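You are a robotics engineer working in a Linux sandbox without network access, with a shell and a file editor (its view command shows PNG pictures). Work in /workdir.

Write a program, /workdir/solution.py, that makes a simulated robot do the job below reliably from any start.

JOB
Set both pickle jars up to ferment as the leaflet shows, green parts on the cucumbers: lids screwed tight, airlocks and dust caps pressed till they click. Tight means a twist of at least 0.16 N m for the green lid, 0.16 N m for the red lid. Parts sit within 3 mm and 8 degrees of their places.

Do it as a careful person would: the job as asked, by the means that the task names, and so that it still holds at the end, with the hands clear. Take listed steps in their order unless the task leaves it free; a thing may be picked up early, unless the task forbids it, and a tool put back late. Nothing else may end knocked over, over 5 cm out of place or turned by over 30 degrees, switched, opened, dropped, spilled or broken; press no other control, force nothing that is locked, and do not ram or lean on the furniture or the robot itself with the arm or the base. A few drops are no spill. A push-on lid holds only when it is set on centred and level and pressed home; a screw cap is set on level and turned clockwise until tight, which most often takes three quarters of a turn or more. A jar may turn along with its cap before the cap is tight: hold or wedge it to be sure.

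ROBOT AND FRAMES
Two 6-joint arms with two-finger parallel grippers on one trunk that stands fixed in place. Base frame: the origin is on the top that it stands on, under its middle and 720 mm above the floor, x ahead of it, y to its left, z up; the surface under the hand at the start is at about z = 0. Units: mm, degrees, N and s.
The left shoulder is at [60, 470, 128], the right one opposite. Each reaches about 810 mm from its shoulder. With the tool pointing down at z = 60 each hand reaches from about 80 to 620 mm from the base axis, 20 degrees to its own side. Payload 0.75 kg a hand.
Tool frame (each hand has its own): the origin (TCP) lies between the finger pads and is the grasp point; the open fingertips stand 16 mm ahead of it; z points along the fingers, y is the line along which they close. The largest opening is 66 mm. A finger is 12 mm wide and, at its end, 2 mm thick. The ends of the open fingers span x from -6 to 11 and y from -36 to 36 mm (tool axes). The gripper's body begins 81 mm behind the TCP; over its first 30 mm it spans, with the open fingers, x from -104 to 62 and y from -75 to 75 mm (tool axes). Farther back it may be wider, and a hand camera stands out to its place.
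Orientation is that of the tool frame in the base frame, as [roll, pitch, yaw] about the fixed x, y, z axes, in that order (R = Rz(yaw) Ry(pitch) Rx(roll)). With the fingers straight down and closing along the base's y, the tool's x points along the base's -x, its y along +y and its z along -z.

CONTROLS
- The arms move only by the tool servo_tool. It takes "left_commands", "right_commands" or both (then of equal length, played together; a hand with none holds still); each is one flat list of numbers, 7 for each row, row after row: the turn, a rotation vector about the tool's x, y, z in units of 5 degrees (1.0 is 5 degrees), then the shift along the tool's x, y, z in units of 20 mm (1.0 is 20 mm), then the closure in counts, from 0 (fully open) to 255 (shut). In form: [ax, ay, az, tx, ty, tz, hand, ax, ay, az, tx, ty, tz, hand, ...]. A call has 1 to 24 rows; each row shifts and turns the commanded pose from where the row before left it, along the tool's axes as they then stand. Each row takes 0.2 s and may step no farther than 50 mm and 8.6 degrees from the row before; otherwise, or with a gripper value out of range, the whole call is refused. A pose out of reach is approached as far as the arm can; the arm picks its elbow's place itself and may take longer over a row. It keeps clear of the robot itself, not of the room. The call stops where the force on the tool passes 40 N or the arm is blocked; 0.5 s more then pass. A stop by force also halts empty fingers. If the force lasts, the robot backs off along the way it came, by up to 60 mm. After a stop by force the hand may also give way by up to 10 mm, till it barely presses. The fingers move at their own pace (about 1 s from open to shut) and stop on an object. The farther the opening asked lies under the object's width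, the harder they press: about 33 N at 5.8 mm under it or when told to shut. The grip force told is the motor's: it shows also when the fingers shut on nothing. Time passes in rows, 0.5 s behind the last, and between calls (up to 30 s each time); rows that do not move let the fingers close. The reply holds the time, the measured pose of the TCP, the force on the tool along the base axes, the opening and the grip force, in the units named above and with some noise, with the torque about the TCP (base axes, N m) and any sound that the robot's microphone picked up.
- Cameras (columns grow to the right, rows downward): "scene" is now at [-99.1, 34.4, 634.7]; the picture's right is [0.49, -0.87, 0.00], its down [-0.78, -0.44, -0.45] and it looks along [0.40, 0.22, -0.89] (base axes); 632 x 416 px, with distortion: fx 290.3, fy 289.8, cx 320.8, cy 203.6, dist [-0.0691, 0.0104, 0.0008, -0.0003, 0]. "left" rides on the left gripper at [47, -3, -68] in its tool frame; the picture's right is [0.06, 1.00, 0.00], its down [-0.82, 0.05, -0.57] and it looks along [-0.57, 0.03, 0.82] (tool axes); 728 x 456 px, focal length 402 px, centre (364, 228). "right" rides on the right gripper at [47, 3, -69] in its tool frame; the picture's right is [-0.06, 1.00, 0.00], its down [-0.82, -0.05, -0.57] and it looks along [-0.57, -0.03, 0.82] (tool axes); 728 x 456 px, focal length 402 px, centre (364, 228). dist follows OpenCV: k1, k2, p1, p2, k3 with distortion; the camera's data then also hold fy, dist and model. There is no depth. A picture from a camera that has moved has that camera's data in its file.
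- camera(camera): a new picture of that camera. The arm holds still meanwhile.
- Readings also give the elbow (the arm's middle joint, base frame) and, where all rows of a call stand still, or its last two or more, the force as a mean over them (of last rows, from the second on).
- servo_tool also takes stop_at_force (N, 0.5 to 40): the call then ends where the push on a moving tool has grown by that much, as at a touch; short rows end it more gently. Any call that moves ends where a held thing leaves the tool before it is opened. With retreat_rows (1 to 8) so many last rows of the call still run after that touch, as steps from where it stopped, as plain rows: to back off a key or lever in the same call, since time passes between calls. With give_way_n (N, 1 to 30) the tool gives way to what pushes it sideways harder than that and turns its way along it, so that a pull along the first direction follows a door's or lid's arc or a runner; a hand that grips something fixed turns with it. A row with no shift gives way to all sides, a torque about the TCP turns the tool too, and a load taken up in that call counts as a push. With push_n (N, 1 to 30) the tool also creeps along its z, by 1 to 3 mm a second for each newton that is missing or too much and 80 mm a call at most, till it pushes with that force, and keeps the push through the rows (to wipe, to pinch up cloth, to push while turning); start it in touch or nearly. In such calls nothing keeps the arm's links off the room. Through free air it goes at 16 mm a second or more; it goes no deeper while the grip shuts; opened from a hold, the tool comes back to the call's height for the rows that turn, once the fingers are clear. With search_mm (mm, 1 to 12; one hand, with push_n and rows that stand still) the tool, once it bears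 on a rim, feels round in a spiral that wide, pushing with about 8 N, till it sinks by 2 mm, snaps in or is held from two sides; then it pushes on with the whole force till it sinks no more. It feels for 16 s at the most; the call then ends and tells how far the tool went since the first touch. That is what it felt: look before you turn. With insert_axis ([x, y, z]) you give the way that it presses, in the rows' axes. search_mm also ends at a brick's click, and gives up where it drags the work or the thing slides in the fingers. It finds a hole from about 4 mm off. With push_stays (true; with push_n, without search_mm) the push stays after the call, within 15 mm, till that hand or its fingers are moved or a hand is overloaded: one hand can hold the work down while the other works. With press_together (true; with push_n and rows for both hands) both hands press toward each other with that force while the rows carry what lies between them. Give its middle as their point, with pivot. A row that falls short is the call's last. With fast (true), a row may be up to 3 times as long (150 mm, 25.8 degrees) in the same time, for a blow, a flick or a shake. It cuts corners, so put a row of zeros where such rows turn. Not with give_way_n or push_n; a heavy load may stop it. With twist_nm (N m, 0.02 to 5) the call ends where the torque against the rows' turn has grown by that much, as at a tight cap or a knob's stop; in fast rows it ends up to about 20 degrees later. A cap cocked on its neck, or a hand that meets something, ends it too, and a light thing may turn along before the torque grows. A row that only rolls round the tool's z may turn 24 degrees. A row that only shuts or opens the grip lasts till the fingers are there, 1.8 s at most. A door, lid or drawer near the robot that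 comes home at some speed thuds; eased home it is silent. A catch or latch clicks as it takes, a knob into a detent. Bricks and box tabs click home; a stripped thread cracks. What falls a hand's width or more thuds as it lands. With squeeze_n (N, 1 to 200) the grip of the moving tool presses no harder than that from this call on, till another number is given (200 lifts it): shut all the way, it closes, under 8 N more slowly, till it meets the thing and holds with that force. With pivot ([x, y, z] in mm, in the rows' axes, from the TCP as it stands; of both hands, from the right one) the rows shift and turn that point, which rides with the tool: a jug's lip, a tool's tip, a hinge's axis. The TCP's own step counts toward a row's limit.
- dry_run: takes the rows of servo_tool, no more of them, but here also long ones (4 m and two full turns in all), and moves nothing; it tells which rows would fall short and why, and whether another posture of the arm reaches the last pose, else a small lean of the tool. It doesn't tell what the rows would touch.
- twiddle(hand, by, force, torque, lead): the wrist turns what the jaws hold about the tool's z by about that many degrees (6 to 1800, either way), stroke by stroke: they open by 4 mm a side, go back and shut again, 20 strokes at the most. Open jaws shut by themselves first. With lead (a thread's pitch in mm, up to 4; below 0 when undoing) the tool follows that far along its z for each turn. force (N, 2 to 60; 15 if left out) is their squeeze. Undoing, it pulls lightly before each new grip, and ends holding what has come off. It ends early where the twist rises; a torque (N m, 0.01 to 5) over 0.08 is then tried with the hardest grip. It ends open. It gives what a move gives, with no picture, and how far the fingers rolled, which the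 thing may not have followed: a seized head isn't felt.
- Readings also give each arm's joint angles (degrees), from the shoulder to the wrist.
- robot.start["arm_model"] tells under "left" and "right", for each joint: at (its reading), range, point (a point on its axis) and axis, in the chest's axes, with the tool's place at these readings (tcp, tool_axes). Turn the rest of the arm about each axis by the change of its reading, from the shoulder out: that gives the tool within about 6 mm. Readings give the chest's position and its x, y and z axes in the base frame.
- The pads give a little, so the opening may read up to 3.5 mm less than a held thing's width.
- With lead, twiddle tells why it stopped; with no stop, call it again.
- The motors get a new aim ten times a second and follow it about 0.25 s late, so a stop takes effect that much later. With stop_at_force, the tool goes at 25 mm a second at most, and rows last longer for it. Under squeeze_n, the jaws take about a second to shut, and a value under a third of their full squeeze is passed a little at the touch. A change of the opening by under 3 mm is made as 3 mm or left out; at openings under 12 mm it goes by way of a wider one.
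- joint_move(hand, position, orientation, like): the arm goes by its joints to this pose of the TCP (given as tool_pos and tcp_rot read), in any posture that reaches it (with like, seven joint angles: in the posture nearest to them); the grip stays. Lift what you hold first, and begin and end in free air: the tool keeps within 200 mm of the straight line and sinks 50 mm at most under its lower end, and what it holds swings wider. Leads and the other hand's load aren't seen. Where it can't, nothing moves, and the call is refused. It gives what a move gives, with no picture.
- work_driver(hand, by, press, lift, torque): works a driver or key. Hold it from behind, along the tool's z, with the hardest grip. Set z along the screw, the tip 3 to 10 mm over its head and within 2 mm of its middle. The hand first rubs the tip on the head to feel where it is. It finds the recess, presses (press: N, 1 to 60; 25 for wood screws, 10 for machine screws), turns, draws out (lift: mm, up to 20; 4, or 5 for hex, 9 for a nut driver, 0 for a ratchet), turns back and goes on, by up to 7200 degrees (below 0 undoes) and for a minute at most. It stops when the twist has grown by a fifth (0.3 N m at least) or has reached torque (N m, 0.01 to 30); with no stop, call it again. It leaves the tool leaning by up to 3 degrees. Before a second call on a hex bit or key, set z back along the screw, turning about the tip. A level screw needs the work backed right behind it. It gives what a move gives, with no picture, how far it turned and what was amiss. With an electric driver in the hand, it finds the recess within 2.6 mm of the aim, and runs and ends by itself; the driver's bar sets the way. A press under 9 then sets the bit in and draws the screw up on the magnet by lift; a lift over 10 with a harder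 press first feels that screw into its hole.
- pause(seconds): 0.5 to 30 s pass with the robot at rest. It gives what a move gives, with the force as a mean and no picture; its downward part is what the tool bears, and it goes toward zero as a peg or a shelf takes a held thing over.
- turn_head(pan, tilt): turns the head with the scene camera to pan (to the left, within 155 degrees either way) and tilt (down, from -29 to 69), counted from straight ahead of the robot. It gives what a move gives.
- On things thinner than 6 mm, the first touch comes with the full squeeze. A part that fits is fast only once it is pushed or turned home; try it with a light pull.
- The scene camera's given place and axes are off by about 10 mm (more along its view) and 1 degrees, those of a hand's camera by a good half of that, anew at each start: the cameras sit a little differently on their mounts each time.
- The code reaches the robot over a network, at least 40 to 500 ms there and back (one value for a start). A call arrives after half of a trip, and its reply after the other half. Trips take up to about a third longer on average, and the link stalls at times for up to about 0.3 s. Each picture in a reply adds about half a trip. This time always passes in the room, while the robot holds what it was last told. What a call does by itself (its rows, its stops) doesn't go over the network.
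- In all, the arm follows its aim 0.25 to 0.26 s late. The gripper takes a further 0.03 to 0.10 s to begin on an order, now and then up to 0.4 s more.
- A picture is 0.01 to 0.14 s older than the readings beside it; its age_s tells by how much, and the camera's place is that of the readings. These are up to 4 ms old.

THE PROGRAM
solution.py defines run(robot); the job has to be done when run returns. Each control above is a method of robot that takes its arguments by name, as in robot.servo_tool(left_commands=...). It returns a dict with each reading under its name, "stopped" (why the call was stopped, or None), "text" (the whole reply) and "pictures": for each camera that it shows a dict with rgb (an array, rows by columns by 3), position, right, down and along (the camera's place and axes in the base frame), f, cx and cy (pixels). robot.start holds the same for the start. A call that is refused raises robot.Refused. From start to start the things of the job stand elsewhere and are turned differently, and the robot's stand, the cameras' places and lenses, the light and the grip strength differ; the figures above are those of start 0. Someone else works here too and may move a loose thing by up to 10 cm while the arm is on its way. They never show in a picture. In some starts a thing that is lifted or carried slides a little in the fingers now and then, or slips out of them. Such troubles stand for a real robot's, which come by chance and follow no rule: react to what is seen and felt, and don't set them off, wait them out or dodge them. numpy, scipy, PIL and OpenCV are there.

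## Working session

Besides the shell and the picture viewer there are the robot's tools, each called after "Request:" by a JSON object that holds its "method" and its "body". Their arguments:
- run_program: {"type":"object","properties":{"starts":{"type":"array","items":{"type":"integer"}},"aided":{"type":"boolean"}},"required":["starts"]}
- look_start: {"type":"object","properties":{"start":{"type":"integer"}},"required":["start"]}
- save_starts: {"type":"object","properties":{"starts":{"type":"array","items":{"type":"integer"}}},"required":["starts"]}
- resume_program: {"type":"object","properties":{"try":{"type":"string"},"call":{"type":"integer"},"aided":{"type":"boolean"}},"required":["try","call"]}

Start 0 reads:
time_s: 0.0
left_tool_pos: [260.8, 382.7, 311.6]
left_tcp_rot: [179.8, -0.6, 179.9]
left_ft_force: [-0.2, 0.3, 0.5]
left_ft_torque: [0.0, -0.02, 0.01]
left_width: 66.0
left_grip_force: 0.0
left_joint angles: [23.4, -23.8, 0.0, 97.4, 0.1, 107.1, 23.3]
left_elbow: [-0.8, 496.1, 427.0]
right_tool_pos: [395.7, -470.1, 203.7]
right_tcp_rot: [-179.9, -0.7, -179.7]
right_ft_force: [0.4, 0.5, -0.2]
right_ft_torque: [0.01, 0.02, 0.01]
right_width: 66.0
right_grip_force: 0.0
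right_joint angles: [0.1, -3.8, 0.0, 99.1, -0.1, 85.4, -0.2]
right_elbow: [99.9, -470.1, 431.1]
chest position: [0.0, 0.1, 128.0]
chest axes: [[1.0, 0.0, 0.0], [0.0, 1.0, 0.0], [0.0, 0.0, 1.0]]
head pan, tilt: [29.5, 63.0]
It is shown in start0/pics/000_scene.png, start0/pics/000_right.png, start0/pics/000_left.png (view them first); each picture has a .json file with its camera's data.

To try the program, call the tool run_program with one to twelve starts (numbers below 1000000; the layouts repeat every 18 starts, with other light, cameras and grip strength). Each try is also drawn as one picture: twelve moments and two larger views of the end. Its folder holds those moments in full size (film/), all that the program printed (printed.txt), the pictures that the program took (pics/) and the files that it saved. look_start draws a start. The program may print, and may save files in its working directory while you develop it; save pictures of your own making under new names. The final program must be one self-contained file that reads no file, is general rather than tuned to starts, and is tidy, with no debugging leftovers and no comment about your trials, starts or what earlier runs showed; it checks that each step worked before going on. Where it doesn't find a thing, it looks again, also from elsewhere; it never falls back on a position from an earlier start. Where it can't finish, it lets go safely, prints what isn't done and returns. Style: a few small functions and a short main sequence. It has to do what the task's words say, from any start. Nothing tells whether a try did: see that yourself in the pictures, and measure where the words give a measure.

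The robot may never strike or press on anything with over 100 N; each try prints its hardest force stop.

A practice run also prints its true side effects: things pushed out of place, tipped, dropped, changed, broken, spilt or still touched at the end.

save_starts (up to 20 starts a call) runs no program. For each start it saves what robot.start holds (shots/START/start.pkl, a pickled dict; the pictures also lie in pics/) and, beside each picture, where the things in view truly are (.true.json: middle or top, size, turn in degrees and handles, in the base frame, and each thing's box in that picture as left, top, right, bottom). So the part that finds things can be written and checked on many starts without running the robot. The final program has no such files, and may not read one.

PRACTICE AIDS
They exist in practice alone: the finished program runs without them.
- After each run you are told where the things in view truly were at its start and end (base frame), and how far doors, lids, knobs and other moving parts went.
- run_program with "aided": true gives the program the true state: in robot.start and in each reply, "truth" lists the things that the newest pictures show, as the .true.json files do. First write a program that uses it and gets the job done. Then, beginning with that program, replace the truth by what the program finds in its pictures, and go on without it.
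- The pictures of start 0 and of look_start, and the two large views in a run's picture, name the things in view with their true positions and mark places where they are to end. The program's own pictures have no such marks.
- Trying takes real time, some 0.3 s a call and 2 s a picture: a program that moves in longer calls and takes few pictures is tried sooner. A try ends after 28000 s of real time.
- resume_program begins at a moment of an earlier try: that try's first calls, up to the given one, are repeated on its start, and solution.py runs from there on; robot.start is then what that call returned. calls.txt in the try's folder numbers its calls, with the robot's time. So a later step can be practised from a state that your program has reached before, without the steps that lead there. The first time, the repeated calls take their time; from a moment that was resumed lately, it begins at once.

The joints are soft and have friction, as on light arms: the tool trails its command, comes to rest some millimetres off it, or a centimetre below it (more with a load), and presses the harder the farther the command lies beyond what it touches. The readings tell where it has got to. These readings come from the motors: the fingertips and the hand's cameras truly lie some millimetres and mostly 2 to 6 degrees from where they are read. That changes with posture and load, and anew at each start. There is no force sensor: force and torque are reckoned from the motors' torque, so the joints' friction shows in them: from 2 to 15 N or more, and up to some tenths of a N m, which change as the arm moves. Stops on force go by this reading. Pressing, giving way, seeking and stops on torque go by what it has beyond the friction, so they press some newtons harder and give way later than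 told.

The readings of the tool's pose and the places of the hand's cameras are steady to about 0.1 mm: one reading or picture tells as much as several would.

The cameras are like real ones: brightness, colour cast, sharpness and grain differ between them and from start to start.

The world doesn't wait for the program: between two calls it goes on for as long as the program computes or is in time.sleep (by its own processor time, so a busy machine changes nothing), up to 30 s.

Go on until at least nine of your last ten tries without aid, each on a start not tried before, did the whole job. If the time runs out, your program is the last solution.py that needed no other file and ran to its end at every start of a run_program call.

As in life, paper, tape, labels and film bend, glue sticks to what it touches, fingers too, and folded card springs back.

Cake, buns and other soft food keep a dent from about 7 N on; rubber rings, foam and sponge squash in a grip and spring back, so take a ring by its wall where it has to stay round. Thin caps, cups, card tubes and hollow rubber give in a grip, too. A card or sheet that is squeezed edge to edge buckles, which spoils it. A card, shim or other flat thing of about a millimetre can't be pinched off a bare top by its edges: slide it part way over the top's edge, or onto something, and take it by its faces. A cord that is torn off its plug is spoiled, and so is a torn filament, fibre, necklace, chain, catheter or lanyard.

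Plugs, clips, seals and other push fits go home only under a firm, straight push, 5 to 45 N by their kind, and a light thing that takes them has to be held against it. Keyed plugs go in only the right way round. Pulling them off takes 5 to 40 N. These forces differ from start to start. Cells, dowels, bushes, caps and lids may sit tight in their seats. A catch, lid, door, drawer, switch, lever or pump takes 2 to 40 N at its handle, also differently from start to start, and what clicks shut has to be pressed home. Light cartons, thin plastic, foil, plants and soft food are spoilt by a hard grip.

```bash
cd /workdir; ls -laR . | head -50; cat start0/pics/*.json; nproc; free -g; python3 -V; pip list 2>/dev/null
```

```text
.:
total 16
drwxr-xr-x  4 agent agent 4096 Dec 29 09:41 .
drwxr-xr-x 22 root  root  4096 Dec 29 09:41 ..
drwxr-xr-x  2 agent agent 4096 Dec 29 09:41 pics
drwxr-xr-x  3 agent agent 4096 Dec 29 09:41 start0

./pics:
total 8
drwxr-xr-x 2 agent agent 4096 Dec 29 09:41 .
drwxr-xr-x 4 agent agent 4096 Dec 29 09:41 ..

./start0:
total 12
drwxr-xr-x 3 agent agent 4096 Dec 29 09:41 .
drwxr-xr-x 4 agent agent 4096 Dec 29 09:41 ..
drwxr-xr-x 2 agent agent 4096 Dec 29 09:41 pics

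./start0/pics:
total 1368
drwxr-xr-x 2 agent agent   4096 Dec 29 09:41 .
drwxr-xr-x 3 agent agent   4096 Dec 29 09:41 ..
-rw-r--r-- 1 agent agent    194 Jan  1  1970 000_left.json
-rw-r--r-- 1 agent agent 510752 Jan  1  1970 000_left.png
-rw-r--r-- 1 agent agent    198 Jan  1  1970 000_right.json
-rw-r--r-- 1 agent agent 421194 Jan  1  1970 000_right.png
-rw-r--r-- 1 agent agent    272 Jan  1  1970 000_scene.json
-rw-r--r-- 1 agent agent 444424 Jan  1  1970 000_scene.png
{"position": [214.5, 379.8, 379.5], "right": [-0.0595, 0.9982, 0.0042], "down": [0.8231, 0.0467, 0.566], "along": [0.5649, 0.0372, -0.8243], "f": 402.3, "cx": 364.0, "cy": 228.0, "age_s": 0.039}{"position": [349.2, -467.4, 273.1], "right": [0.0542, 0.9985, -0.0023], "down": [0.8246, -0.0436, 0.5641], "along": [0.5631, -0.0325, -0.8258], "f": 402.3, "cx": 364.0, "cy": 228.0, "age_s": 0.024}{"position": [-99.1, 34.4, 634.7], "right": [0.492, -0.8706, 0.0], "down": [-0.7757, -0.4383, -0.4541], "along": [0.3954, 0.2234, -0.8909], "f": 290.3, "cx": 320.8, "cy": 203.6, "fy": 289.8, "dist": [-0.0691, 0.0104, 0.0008, -0.0003, 0], "model": "radial", "age_s": 0.032}2
               total        used        free      shared  buff/cache   available
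Mem:               3           0           3           0           0           3
Swap:              0           0           0
Python 3.13.15
```

View /workdir/start0/pics/000_scene.png

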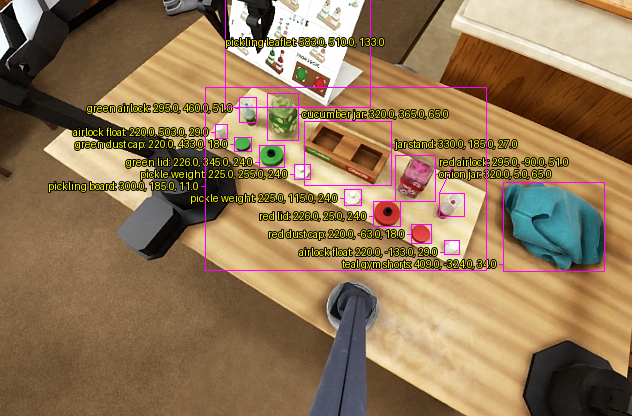

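View /workdir/start0/pics/000_right.png

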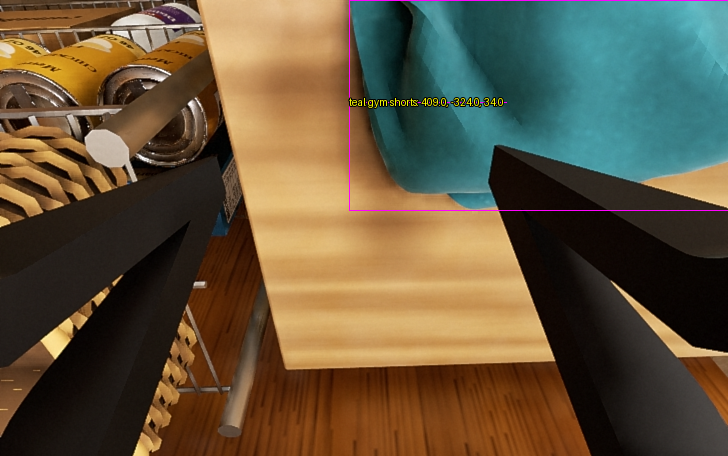

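View /workdir/start0/pics/000_left.png

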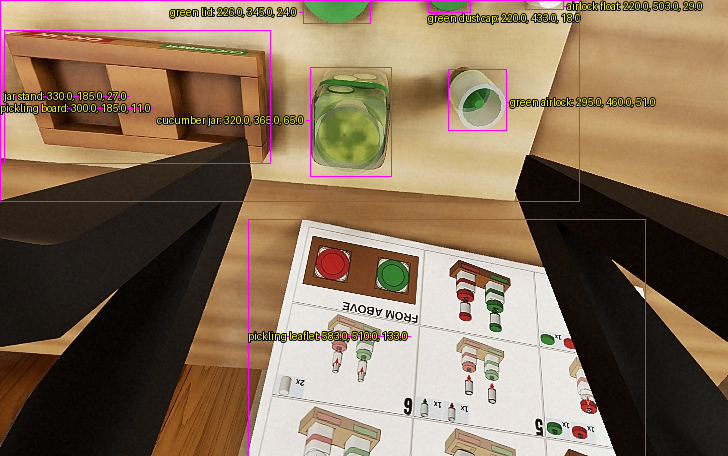

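Request:
{"method": "save_starts", "body": {"starts": [0,1,2,3,4,5,6,7,8,9,10,11,12,13,14,15,16,17]}}

```text
shots/0: start.pkl, pics/000_scene.true.json, pics/000_right.true.json, pics/000_left.true.json
shots/1: start.pkl, pics/000_scene.true.json, pics/000_right.true.json, pics/000_left.true.json
shots/2: start.pkl, pics/000_scene.true.json, pics/000_right.true.json, pics/000_left.true.json
shots/3: start.pkl, pics/000_scene.true.json, pics/000_right.true.json, pics/000_left.true.json
shots/4: start.pkl, pics/000_scene.true.json, pics/000_right.true.json, pics/000_left.true.json
shots/5: start.pkl, pics/000_scene.true.json, pics/000_right.true.json, pics/000_left.true.json
shots/6: start.pkl, pics/000_scene.true.json, pics/000_right.true.json, pics/000_left.true.json
shots/7: start.pkl, pics/000_scene.true.json, pics/000_right.true.json, pics/000_left.true.json
shots/8: start.pkl, pics/000_scene.true.json, pics/000_right.true.json, pics/000_left.true.json
shots/9: start.pkl, pics/000_scene.true.json, pics/000_right.true.json, pics/000_left.true.json
shots/10: start.pkl, pics/000_scene.true.json, pics/000_right.true.json, pics/000_left.true.json
shots/11: start.pkl, pics/000_scene.true.json, pics/000_right.true.json, pics/000_left.true.json
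shots/12: start.pkl, pics/000_scene.true.json, pics/000_right.true.json, pics/000_left.true.json
shots/13: start.pkl, pics/000_scene.true.json, pics/000_right.true.json, pics/000_left.true.json
shots/14: start.pkl, pics/000_scene.true.json, pics/000_right.true.json, pics/000_left.true.json
shots/15: start.pkl, pics/000_scene.true.json, pics/000_right.true.json, pics/000_left.true.json
shots/16: start.pkl, pics/000_scene.true.json, pics/000_right.true.json, pics/000_left.true.json
shots/17: start.pkl, pics/000_scene.true.json, pics/000_right.true.json, pics/000_left.true.json
```

Request:
{"method": "look_start", "body": {"start": 1}}

```text
time_s: 0.0
left_tool_pos: [270.8, 357.7, 345.1]
left_tcp_rot: [179.8, -0.6, 179.9]
left_ft_force: [1.3, 0.9, 0.9]
left_ft_torque: [0.01, 0.03, 0.0]
left_width: 65.9
left_grip_force: 0.1
left_joint angles: [28.0, -18.1, 0.0, 85.9, 0.1, 112.8, 27.9]
left_elbow: [28.1, 487.0, 432.0]
right_tool_pos: [395.7, -469.3, 203.2]
right_tcp_rot: [180.0, -0.8, 180.0]
right_ft_force: [0.8, -0.2, -0.8]
right_ft_torque: [0.02, 0.01, 0.02]
right_width: 65.9
right_grip_force: 0.1
right_joint angles: [0.1, -3.8, 0.0, 99.2, 0.0, 85.5, 0.1]
right_elbow: [99.8, -470.1, 431.0]
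chest position: [0.1, -0.1, 127.9]
chest axes: [[1.0, 0.0, 0.0], [0.0, 1.0, 0.0], [0.0, 0.0, 1.0]]
head pan, tilt: [25.7, 59.2]
pictures: runs/002_start1/pics/000_scene.png, runs/002_start1/pics/000_right.png, runs/002_start1/pics/000_left.png
```

```bash
cd /workdir; ls shots/0 shots/0/pics; python3 -c "
import json,pickle
for c in ['scene','left']:
    for t in json.load(open(f'shots/0/pics/000_{c}.true.json')): print(t)
s=pickle.load(open('shots/0/start.pkl','rb'))
for k,v in s.items():
    if k!='pictures': print(k,v)
print({k:{a:(b if a!='rgb' else b.shape) for a,b in v.items()} for k,v in s['pictures'].items()})
"; python3 -c "import cv2,scipy,numpy,PIL;print(cv2.__version__,scipy.__version__,numpy.__version__)"; python3 -c "import matplotlib"; python3 -c "import torch"; which gcc
```

```text
shots/0:
pics
start.pkl

shots/0/pics:
000_left.json
000_left.png
000_left.true.json
000_right.json
000_right.png
000_right.true.json
000_scene.json
000_scene.png
000_scene.true.json
time_s
things
time_s
things
stopped None
text time_s: 0.0
left_tool_pos: [260.8, 382.7, 311.6]
left_tcp_rot: [179.8, -0.6, 179.9]
left_ft_force: [-0.2, 0.3, 0.5]
left_ft_torque: [0.0, -0.02, 0.01]
left_width: 66.0
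left_grip_force: 0.0
left_joint angles: [23.4, -23.8, 0.0, 97.4, 0.1, 107.1, 23.3]
left_elbow: [-0.8, 496.1, 427.0]
right_tool_pos: [395.7, -470.1, 203.7]
right_tcp_rot: [-179.9, -0.7, -179.7]
right_ft_force: [0.4, 0.5, -0.2]
right_ft_torque: [0.01, 0.02, 0.01]
right_width: 66.0
right_grip_force: 0.0
right_joint angles: [0.1, -3.8, 0.0, 99.1, -0.1, 85.4, -0.2]
right_elbow: [99.9, -470.1, 431.1]
chest position: [0.0, 0.1, 128.0]
chest axes: [[1.0, 0.0, 0.0], [0.0, 1.0, 0.0], [0.0, 0.0, 1.0]]
head pan, tilt: [29.5, 63.0]
time_s 0.0
left_tool_pos [260.8, 382.7, 311.6]
left_tcp_rot [179.8, -0.6, 179.9]
left_ft_force [-0.2, 0.3, 0.5]
left_ft_torque [0.0, -0.02, 0.01]
left_width 66.0
left_grip_force 0.0
left_joint angles [23.4, -23.8, 0.0, 97.4, 0.1, 107.1, 23.3]
left_elbow [-0.8, 496.1, 427.0]
right_tool_pos [395.7, -470.1, 203.7]
right_tcp_rot [-179.9, -0.7, -179.7]
right_ft_force [0.4, 0.5, -0.2]
right_ft_torque [0.01, 0.02, 0.01]
right_width 66.0
right_grip_force 0.0
right_joint angles [0.1, -3.8, 0.0, 99.1, -0.1, 85.4, -0.2]
right_elbow [99.9, -470.1, 431.1]
chest position [0.0, 0.1, 128.0]
chest axes [[1.0, 0.0, 0.0], [0.0, 1.0, 0.0], [0.0, 0.0, 1.0]]
head pan, tilt [29.5, 63.0]
arm_model {'left': {'at': [23.38, -23.79, 0.0, 97.38, 0.1, 107.07, 23.29], 'range': [[-175.0, 175.0], [-104.0, 70.0], [0.0, 0.0], [2.0, 178.0], [-175.0, 175.0], [-105.0, 126.0], [-175.0, 175.0]], 'point': [[60.0, 470.0, -48.0], [60.0, 470.0, 0.0], [60.0, 470.0, 0.0], [-1.1, 496.4, 298.6], [175.0, 420.3, 355.1], [263.1, 382.2, 383.3], [261.9, 382.5, 278.6]], 'axis': [[0.0, 0.0, -1.0], [0.3968, 0.9179, 0.0], [0.0, 0.0, 0.0], [0.3968, 0.9179, 0.0], [-0.8805, 0.3806, -0.2825], [0.3972, 0.9177, -0.0016], [0.0113, -0.0031, 0.9999]], 'slides': [False, False, False, False, False, False, False], 'tcp': [260.9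, 382.8, 183.6], 'tool_axes': [[-0.9999, 0.0011, 0.0105], [0.0012, 1.0, 0.0031], [-0.0105, 0.0031, -0.9999]]}, 'right': {'at': [0.07, -3.8, 0.0, 99.13, -0.11, 85.45, -0.24], 'range': [[-175.0, 175.0], [-104.0, 70.0], [0.0, 0.0], [2.0, 178.0], [-175.0, 175.0], [-105.0, 126.0], [-175.0, 175.0]], 'point': [[60.0, -470.0, -48.0], [60.0, -470.0, 0.0], [60.0, -470.0, 0.0], [99.6, -470.0, 303.3], [298.7, -469.7, 284.7], [398.3, -469.6, 275.4], [396.8, -469.8, 170.7]], 'axis': [[0.0, 0.0, 1.0], [-0.0013, 1.0, 0.0], [0.0, 0.0, 0.0], [-0.0013, 1.0, 0.0], [0.9957, 0.0013, -0.093], [-0.0014, 1.0, -0.0019], [-0.0137, -0.0019, -0.9999]], 'slides': [False, False, False, False, False, False, False], 'tcp': [395.6, -470.0, 75.7], 'tool_axes': [[-0.9999, -0.0047, 0.0129], [-0.0048, 1.0, -0.0018], [-0.0129, -0.0019, -0.9999]]}}
{'scene': {'position': array([-99.1,  34.4, 634.7]), 'right': array([ 0.492 , -0.8706,  0.    ]), 'down': array([-0.7757, -0.4383, -0.4541]), 'along': array([ 0.3954,  0.2234, -0.8909]), 'f': 290.3, 'cx': 320.8, 'cy': 203.6, 'fy': 289.8, 'dist': array([-0.0691,  0.0104,  0.0008, -0.0003,  0.    ]), 'model': 'radial', 'age_s': 0.032, 'rgb': (416, 632, 3)}, 'right': {'position': array([ 349.2, -467.4,  273.1]), 'right': array([ 0.0542,  0.9985, -0.0023]), 'down': array([ 0.8246, -0.0436,  0.5641]), 'along': array([ 0.5631, -0.0325, -0.8258]), 'f': 402.3, 'cx': 364.0, 'cy': 228.0, 'age_s': 0.024, 'rgb': (456, 728, 3)}, 'left': {'position': array([214.5, 379.8, 379.5]), 'right': array([-0.0595,  0.9982,  0.0042]), 'down': array([0.8231, 0.0467, 0.566 ]), 'along': array([ 0.5649,  0.0372, -0.8243]), 'f': 402.3, 'cx': 364.0, 'cy': 228.0, 'age_s': 0.039, 'rgb': (456, 728, 3)}}
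4.12.0 1.16.1 2.3.5Traceback (most recent call last):
  File "<string>", line 1, in <module>
    import matplotlib
ModuleNotFoundError: No module named 'matplotlib'
Traceback (most recent call last):
  File "<string>", line 1, in <module>
    import torch
ModuleNotFoundError: No module named 'torch'
which: no gcc in (/usr/local/sbin:/usr/local/bin:/usr/sbin:/usr/bin:/sbin:/bin)
```

View /workdir/runs/002_start1/pics/000_scene.png

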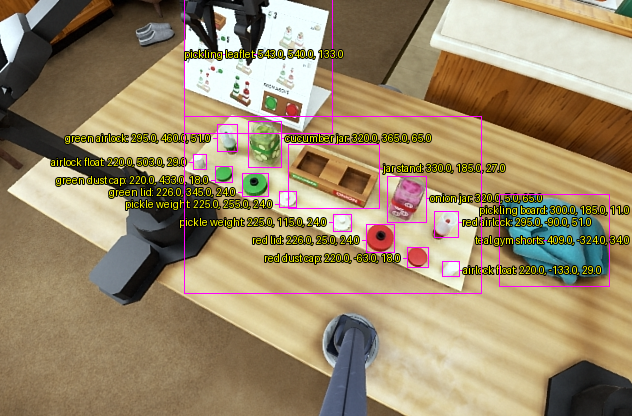

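```bash
cd /workdir; cat shots/0/pics/000_scene.true.json; echo; python3 -c "
import json,pickle
for i in range(18):
    print('==',i)
    s=pickle.load(open(f'shots/{i}/start.pkl','rb'))
    print(s['left_tool_pos'],s['right_tool_pos'],s['head pan, tilt'],s['pictures']['scene']['position'],s['pictures']['scene']['f'],s['pictures']['scene']['rgb'].shape,s['pictures']['left']['f'],s['pictures']['left']['rgb'].shape, s['arm_model']['left']['point'][1])
    d=json.load(open(f'shots/{i}/pics/000_scene.true.json'))
    print('; '.join(f\"{t.get('name')} {t.get('middle',t.get('top'))} {t.get('turn')}\" for t in d['things']))
"
```

```text
{"time_s": 0.0, "things": [{"name": "cucumber jar", "centre": [320.0, 365.0, 65.0], "size": [58.0, 58.0, 105.0], "yaw": -90.0, "tilt": 0, "foot_top_z": [12.0, 117.0], "box": [267, 93, 298, 140]}, {"name": "pickle weight", "centre": [225.0, 255.0, 24.0], "size": [40.0, 40.0, 23.0], "yaw": -90.0, "tilt": 0, "foot_top_z": [12.0, 35.0], "box": [294, 164, 310, 179]}, {"name": "airlock float", "centre": [220.0, 503.0, 29.0], "size": [22.0, 22.0, 34.0], "yaw": -90.0, "tilt": 0, "foot_top_z": [12.0, 46.0], "box": [215, 124, 227, 138]}, {"name": "onion jar", "centre": [320.0, 5.0, 65.0], "size": [58.0, 58.0, 105.0], "yaw": -90.0, "tilt": 0, "foot_top_z": [12.0, 117.0], "box": [395, 155, 435, 201]}, {"name": "pickle weight", "centre": [225.0, 115.0, 24.0], "size": [40.0, 40.0, 23.0], "yaw": -90.0, "tilt": 0, "foot_top_z": [12.0, 35.0], "box": [344, 189, 361, 205]}, {"name": "airlock float", "centre": [220.0, -133.0, 29.0], "size": [22.0, 22.0, 34.0], "yaw": -90.0, "tilt": 0, "foot_top_z": [12.0, 46.0], "box": [444, 240, 459, 254]}, {"name": "green lid", "centre": [226.0, 345.0, 24.0], "size": [59.0, 59.0, 23.0], "yaw": -90.0, "tilt": 0, "foot_top_z":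 [12.0, 35.0], "box": [259, 145, 284, 167]}, {"name": "green airlock", "centre": [295.0, 460.0, 51.0], "size": [34.0, 34.0, 78.0], "yaw": -90.0, "tilt": 0, "foot_top_z": [12.0, 90.0], "box": [239, 97, 256, 122]}, {"name": "green dust cap", "centre": [220.0, 433.0, 18.0], "size": [41.0, 41.0, 11.0], "yaw": -90.0, "tilt": 0, "foot_top_z": [12.0, 23.0], "box": [234, 137, 251, 151]}, {"name": "red lid", "centre": [226.0, 25.0, 24.0], "size": [59.0, 59.0, 23.0], "yaw": -90.0, "tilt": 0, "foot_top_z": [12.0, 35.0], "box": [373, 201, 400, 226]}, {"name": "red airlock", "centre": [295.0, -90.0, 51.0], "size": [34.0, 34.0, 78.0], "yaw": -90.0, "tilt": 0, "foot_top_z": [12.0, 90.0], "box": [439, 193, 464, 216]}, {"name": "red dust cap", "centre": [220.0, -63.0, 18.0], "size": [41.0, 41.0, 11.0], "yaw": -90.0, "tilt": 0, "foot_top_z": [12.0, 23.0], "box": [411, 224, 431, 243]}, {"name": "teal gym shorts", "centre": [409.0, -324.0, 34.0], "corners": [[490.0, -448.0, 3.0], [464.0, -219.0, 1.0], [316.0, -250.0, 34.0], [371.0, -473.0, 2.0]], "top_z": 115.0, "own_corners": [[363.0, -314.0, 1.0], [372.0, -443.0, 1.0], [476.0, -442.0, 5.0], [502.0, -294.0, 2.0]], "lies_open": 0.18, "neck": [429.0, -400.0, 1.0], "box": [503, 182, 604, 271]}, {"name": "jar stand", "centre": [330.0, 185.0, 27.0], "size": [200.0, 92.0, 30.0], "yaw": -90.0, "tilt": 0, "foot_top_z": [12.0, 42.0], "box": [304, 121, 391, 185]}, {"name": "pickling board", "centre": [300.0, 185.0, 11.0], "size": [710.0, 220.0, 22.0], "yaw": -90.0, "tilt": 0, "foot_top_z": [0.0, 22.0], "box": [205, 87, 486, 270]}, {"name": "pickling leaflet", "centre": [583.0, 510.0, 133.0], "size": [420.0, 193.0, 265.0], "yaw": -98.0, "tilt": 0, "foot_top_z": [0.0, 265.0], "box": [225, -22, 370, 107]}]}
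== 0
[260.8, 382.7, 311.6] [395.7, -470.1, 203.7] [29.5, 63.0] [-99.1  34.4 634.7] 290.3 (416, 632, 3) 402.3 (456, 728, 3) [60.0, 470.0, 0.0]
cucumber jar None None; pickle weight None None; airlock float None None; onion jar None None; pickle weight None None; airlock float None None; green lid None None; green airlock None None; green dust cap None None; red lid None None; red airlock None None; red dust cap None None; teal gym shorts None None; jar stand None None; pickling board None None; pickling leaflet None None
== 1
[270.8, 357.7, 345.1] [395.7, -469.3, 203.2] [25.7, 59.2] [-92.1  32.6 639.6] 310.7 (416, 632, 3) 402.3 (456, 728, 3) [60.0, 470.0, 0.0]
cucumber jar None None; pickle weight None None; airlock float None None; onion jar None None; pickle weight None None; airlock float None None; green lid None None; green airlock None None; green dust cap None None; red lid None None; red airlock None None; red dust cap None None; teal gym shorts None None; jar stand None None; pickling board None None; pickling leaflet None None
== 2
[336.9, 458.7, 281.8] [395.7, -470.2, 203.5] [6.7, 65.0] [-93.4   7.8 632.3] 287.0 (416, 632, 3) 402.3 (456, 728, 3) [60.0, 470.0, 0.0]
cucumber jar None None; pickle weight None None; airlock float None None; onion jar None None; pickle weight None None; airlock float None None; green lid None None; green airlock None None; green dust cap None None; red lid None None; red airlock None None; red dust cap None None; teal gym shorts None None; pickling leaflet None None; jar stand None None; pickling board None None
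== 3
[279.2, 312.2, 357.7] [395.4, -469.7, 203.1] [24.6, 57.4] [-89.4  32.4 641.9] 346.5 (416, 632, 3) 402.3 (456, 728, 3) [60.0, 470.0, 0.0]
cucumber jar None None; pickle weight None None; airlock float None None; onion jar None None; pickle weight None None; airlock float None None; green lid None None; green airlock None None; green dust cap None None; red lid None None; red airlock None None; red dust cap None None; teal gym shorts None None; jar stand None None; pickling board None None; pickling leaflet None None
== 4
[264.1, 324.2, 338.2] [395.5, -469.8, 203.3] [25.0, 58.1] [-90.4  32.5 641.1] 346.9 (416, 632, 3) 402.3 (456, 728, 3) [60.0, 470.0, 0.0]
cucumber jar None None; pickle weight None None; airlock float None None; onion jar None None; pickle weight None None; airlock float None None; green lid None None; green airlock None None; green dust cap None None; red lid None None; red airlock None None; red dust cap None None; teal gym shorts None None; jar stand None None; pickling board None None; pickling leaflet None None
== 5
[274.6, 420.9, 303.7] [395.5, -469.5, 203.4] [32.7, 50.3] [-87.3  46.7 652.2] 279.9 (416, 632, 3) 402.3 (456, 728, 3) [60.0, 470.0, 0.0]
cucumber jar None None; pickle weight None None; airlock float None None; onion jar None None; pickle weight None None; airlock float None None; green lid None None; green airlock None None; green dust cap None None; red lid None None; red airlock None None; red dust cap None None; teal gym shorts None None; jar stand None None; pickling board None None; pickling leaflet None None
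== 6
[315.7, 449.7, 342.6] [395.7, -470.1, 203.9] [35.5, 58.1] [-97.5  44.6 640.9] 302.3 (416, 632, 3) 402.3 (456, 728, 3) [60.0, 470.0, 0.0]
cucumber jar None None; pickle weight None None; airlock float None None; onion jar None None; pickle weight None None; airlock float None None; green lid None None; green airlock None None; green dust cap None None; red lid None None; red airlock None None; red dust cap None None; teal gym shorts None None; pickling leaflet None None; jar stand None None; pickling board None None
== 7
[310.9, 325.5, 271.8] [395.3, -469.8, 203.5] [19.4, 53.5] [-82.1  27.5 647.5] 305.4 (416, 632, 3) 402.3 (456, 728, 3) [60.0, 470.0, 0.0]
cucumber jar None None; pickle weight None None; airlock float None None; onion jar None None; pickle weight None None; airlock float None None; green lid None None; green airlock None None; green dust cap None None; red lid None None; red airlock None None; red dust cap None None; teal gym shorts None None; jar stand None None; pickling board None None; pickling leaflet None None
== 8
[378.9, 392.8, 271.4] [395.2, -470.6, 203.2] [24.1, 57.3] [-89.   31.7 642. ] 316.1 (416, 632, 3) 402.3 (456, 728, 3) [60.0, 470.0, 0.0]
cucumber jar None None; pickle weight None None; airlock float None None; onion jar None None; pickle weight None None; airlock float None None; green lid None None; green airlock None None; green dust cap None None; red lid None None; red airlock None None; red dust cap None None; teal gym shorts None None; pickling leaflet None None; jar stand None None; pickling board None None
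== 9
[307.6, 397.8, 325.1] [395.5, -470.2, 203.4] [22.8, 58.5] [-89.7  29.5 640.4] 336.2 (416, 632, 3) 402.3 (456, 728, 3) [60.0, 470.0, 0.0]
cucumber jar None None; pickle weight None None; airlock float None None; onion jar None None; pickle weight None None; airlock float None None; green lid None None; green airlock None None; green dust cap None None; red lid None None; red airlock None None; red dust cap None None; teal gym shorts None None; pickling leaflet None None; jar stand None None; pickling board None None
== 10
[337.3, 398.4, 290.4] [395.7, -469.6, 203.5] [29.8, 50.0] [-84.8  43.1 652.5] 298.2 (416, 632, 3) 402.3 (456, 728, 3) [60.0, 470.0, 0.0]
cucumber jar None None; pickle weight None None; airlock float None None; onion jar None None; pickle weight None None; airlock float None None; green lid None None; green airlock None None; green dust cap None None; red lid None None; red airlock None None; red dust cap None None; teal gym shorts None None; pickling leaflet None None; jar stand None None; pickling board None None
== 11
[290.2, 302.1, 312.8] [395.4, -470.3, 203.1] [15.7, 59.0] [-87.2  20.5 639.8] 286.7 (416, 632, 3) 402.3 (456, 728, 3) [60.0, 470.0, 0.0]
cucumber jar None None; pickle weight None None; airlock float None None; onion jar None None; pickle weight None None; airlock float None None; green lid None None; green airlock None None; green dust cap None None; red lid None None; red airlock None None; red dust cap None None; teal gym shorts None None; jar stand None None; pickling board None None; pickling leaflet None None
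== 12
[268.0, 363.8, 288.6] [395.6, -469.5, 203.2] [16.5, 64.3] [-94.7  19.3 633.2] 353.6 (416, 632, 3) 402.3 (456, 728, 3) [60.0, 470.0, 0.0]
cucumber jar None None; pickle weight None None; airlock float None None; onion jar None None; pickle weight None None; airlock float None None; green lid None None; green airlock None None; green dust cap None None; red lid None None; red airlock None None; red dust cap None None; teal gym shorts None None; jar stand None None; pickling board None None; pickling leaflet None None
== 13
[348.6, 366.8, 256.4] [395.4, -470.5, 203.0] [29.0, 63.5] [-99.4  33.5 634.1] 345.7 (416, 632, 3) 402.3 (456, 728, 3) [60.0, 470.0, 0.0]
cucumber jar None None; pickle weight None None; airlock float None None; onion jar None None; pickle weight None None; airlock float None None; green lid None None; green airlock None None; green dust cap None None; red lid None None; red airlock None None; red dust cap None None; teal gym shorts None None; pickling leaflet None None; jar stand None None; pickling board None None
== 14
[346.7, 367.1, 264.5] [395.7, -469.9, 203.6] [8.3, 51.8] [-76.2  12.3 649.9] 273.9 (416, 632, 3) 402.3 (456, 728, 3) [60.0, 470.0, 0.0]
cucumber jar None None; pickle weight None None; airlock float None None; onion jar None None; pickle weight None None; airlock float None None; green lid None None; green airlock None None; green dust cap None None; red lid None None; red airlock None None; red dust cap None None; teal gym shorts None None; jar stand None None; pickling board None None; pickling leaflet None None
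== 15
[314.4, 441.4, 319.5] [395.4, -469.8, 203.0] [23.2, 50.7] [-81.1  33.8 651.5] 315.0 (416, 632, 3) 402.3 (456, 728, 3) [60.0, 470.0, 0.0]
cucumber jar None None; pickle weight None None; airlock float None None; onion jar None None; pickle weight None None; airlock float None None; green lid None None; green airlock None None; green dust cap None None; red lid None None; red airlock None None; red dust cap None None; teal gym shorts None None; pickling leaflet None None; jar stand None None; pickling board None None
== 16
[300.8, 356.0, 341.1] [395.3, -469.2, 203.0] [31.7, 50.9] [-87.1  45.  651.1] 305.9 (416, 632, 3) 402.3 (456, 728, 3) [60.0, 470.0, 0.0]
cucumber jar None None; pickle weight None None; airlock float None None; onion jar None None; pickle weight None None; airlock float None None; green lid None None; green airlock None None; green dust cap None None; red lid None None; red airlock None None; red dust cap None None; teal gym shorts None None; jar stand None None; pickling board None None; pickling leaflet None None
== 17
[306.4, 326.2, 318.8] [395.7, -469.8, 203.4] [14.7, 63.0] [-92.3  17.8 634.7] 333.9 (416, 632, 3) 402.3 (456, 728, 3) [60.0, 470.0, 0.0]
cucumber jar None None; pickle weight None None; airlock float None None; onion jar None None; pickle weight None None; airlock float None None; green lid None None; green airlock None None; green dust cap None None; red lid None None; red airlock None None; red dust cap None None; teal gym shorts None None; jar stand None None; pickling board None None; pickling leaflet None None
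```

```bash
cd /workdir; python3 -c "
import json,pickle
for i in range(18):
    d=json.load(open(f'shots/{i}/pics/000_scene.true.json'))
    print(i,'; '.join(f\"{''.join(w[:3] for w in t.get('name').split())} {int(t['centre'][0])},{int(t['centre'][1])}\"+(f\" y{t.get('yaw')}\" if t.get('yaw')!=-90 else '') for t in d['things']))
"
python3 -c "
import cv2,numpy as np
ims=[cv2.imread(f'shots/{i}/pics/000_scene.png') for i in range(18)]
cv2.imwrite('/tmp/a.png',np.vstack([np.hstack(ims[r*3:r*3+3]) for r in range(3)]))
cv2.imwrite('/tmp/b.png',np.vstack([np.hstack(ims[9+r*3:9+r*3+3]) for r in range(3)]))
ims=[cv2.imread(f'shots/{i}/pics/000_left.png') for i in range(18)]
cv2.imwrite('/tmp/c.png',np.vstack([np.hstack(ims[r*3:r*3+3]) for r in range(3)]))
"
```

```text
0 cucjar 320,365; picwei 225,255; airflo 220,503; onijar 320,5; picwei 225,115; airflo 220,-133; grelid 226,345; greair 295,460; greduscap 220,433; redlid 226,25; redair 295,-90; redduscap 220,-63; teagymsho 409,-324 yNone; jarsta 330,185; picboa 300,185; piclea 583,510 y-98.0
1 cucjar 320,365; picwei 225,255; airflo 220,503; onijar 320,5; picwei 225,115; airflo 220,-133; grelid 226,345; greair 295,460; greduscap 220,433; redlid 226,25; redair 295,-90; redduscap 220,-63; teagymsho 409,-324 yNone; jarsta 330,185; picboa 300,185; piclea 543,540 y-91.0
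2 cucjar 320,365; picwei 225,255; airflo 220,503; onijar 320,5; picwei 225,115; airflo 220,-133; grelid 226,345; greair 295,460; greduscap 220,433; redlid 226,25; redair 295,-90; redduscap 220,-63; teagymsho 409,-324 yNone; piclea 555,435; jarsta 330,185; picboa 300,185
3 cucjar 320,365; picwei 225,255; airflo 220,503; onijar 320,5; picwei 225,115; airflo 220,-133; grelid 226,345; greair 295,460; greduscap 220,433; redlid 226,25; redair 295,-90; redduscap 220,-63; teagymsho 409,-324 yNone; jarsta 330,185; picboa 300,185; piclea 571,505 y-85.0
4 cucjar 320,365; picwei 225,255; airflo 220,503; onijar 320,5; picwei 225,115; airflo 220,-133; grelid 226,345; greair 295,460; greduscap 220,433; redlid 226,25; redair 295,-90; redduscap 220,-63; teagymsho 409,-324 yNone; jarsta 330,185; picboa 300,185; piclea 550,494 y-85.0
5 cucjar 320,365; picwei 225,255; airflo 220,503; onijar 320,5; picwei 225,115; airflo 220,-133; grelid 226,345; greair 295,460; greduscap 220,433; redlid 226,25; redair 295,-90; redduscap 220,-63; teagymsho 409,-324 yNone; jarsta 330,185; picboa 300,185; piclea 602,459 y-87.0
6 cucjar 320,365; picwei 225,255; airflo 220,503; onijar 320,5; picwei 225,115; airflo 220,-133; grelid 226,345; greair 295,460; greduscap 220,433; redlid 226,25; redair 295,-90; redduscap 220,-63; teagymsho 409,-324 yNone; piclea 579,485 y-86.0; jarsta 330,185; picboa 300,185
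7 cucjar 320,365; picwei 225,255; airflo 220,503; onijar 320,5; picwei 225,115; airflo 220,-133; grelid 226,345; greair 295,460; greduscap 220,433; redlid 226,25; redair 295,-90; redduscap 220,-63; teagymsho 409,-324 yNone; jarsta 330,185; picboa 300,185; piclea 540,509 y-92.0
8 cucjar 320,365; picwei 225,255; airflo 220,503; onijar 320,5; picwei 225,115; airflo 220,-133; grelid 226,345; greair 295,460; greduscap 220,433; redlid 226,25; redair 295,-90; redduscap 220,-63; teagymsho 409,-324 yNone; piclea 576,518 y-92.0; jarsta 330,185; picboa 300,185
9 cucjar 320,365; picwei 225,255; airflo 220,503; onijar 320,5; picwei 225,115; airflo 220,-133; grelid 226,345; greair 295,460; greduscap 220,433; redlid 226,25; redair 295,-90; redduscap 220,-63; teagymsho 409,-324 yNone; piclea 547,462 y-96.0; jarsta 330,185; picboa 300,185
10 cucjar 320,365; picwei 225,255; airflo 220,503; onijar 320,5; picwei 225,115; airflo 220,-133; grelid 226,345; greair 295,460; greduscap 220,433; redlid 226,25; redair 295,-90; redduscap 220,-63; teagymsho 409,-324 yNone; piclea 608,414 y-89.0; jarsta 330,185; picboa 300,185
11 cucjar 320,365; picwei 225,255; airflo 220,503; onijar 320,5; picwei 225,115; airflo 220,-133; grelid 226,345; greair 295,460; greduscap 220,433; redlid 226,25; redair 295,-90; redduscap 220,-63; teagymsho 409,-324 yNone; jarsta 330,185; picboa 300,185; piclea 594,427 y-82.0
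12 cucjar 320,365; picwei 225,255; airflo 220,503; onijar 320,5; picwei 225,115; airflo 220,-133; grelid 226,345; greair 295,460; greduscap 220,433; redlid 226,25; redair 295,-90; redduscap 220,-63; teagymsho 409,-324 yNone; jarsta 330,185; picboa 300,185; piclea 578,414 y-97.0
13 cucjar 320,365; picwei 225,255; airflo 220,503; onijar 320,5; picwei 225,115; airflo 220,-133; grelid 226,345; greair 295,460; greduscap 220,433; redlid 226,25; redair 295,-90; redduscap 220,-63; teagymsho 409,-324 yNone; piclea 561,464 y-85.0; jarsta 330,185; picboa 300,185
14 cucjar 320,365; picwei 225,255; airflo 220,503; onijar 320,5; picwei 225,115; airflo 220,-133; grelid 226,345; greair 295,460; greduscap 220,433; redlid 226,25; redair 295,-90; redduscap 220,-63; teagymsho 409,-324 yNone; jarsta 330,185; picboa 300,185; piclea 581,518 y-89.0
15 cucjar 320,365; picwei 225,255; airflo 220,503; onijar 320,5; picwei 225,115; airflo 220,-133; grelid 226,345; greair 295,460; greduscap 220,433; redlid 226,25; redair 295,-90; redduscap 220,-63; teagymsho 409,-324 yNone; piclea 574,416 y-98.0; jarsta 330,185; picboa 300,185
16 cucjar 320,365; picwei 225,255; airflo 220,503; onijar 320,5; picwei 225,115; airflo 220,-133; grelid 226,345; greair 295,460; greduscap 220,433; redlid 226,25; redair 295,-90; redduscap 220,-63; teagymsho 409,-324 yNone; jarsta 330,185; picboa 300,185; piclea 564,518 y-84.0
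17 cucjar 320,365; picwei 225,255; airflo 220,503; onijar 320,5; picwei 225,115; airflo 220,-133; grelid 226,345; greair 295,460; greduscap 220,433; redlid 226,25; redair 295,-90; redduscap 220,-63; teagymsho 409,-324 yNone; jarsta 330,185; picboa 300,185; piclea 573,456 y-86.0
```

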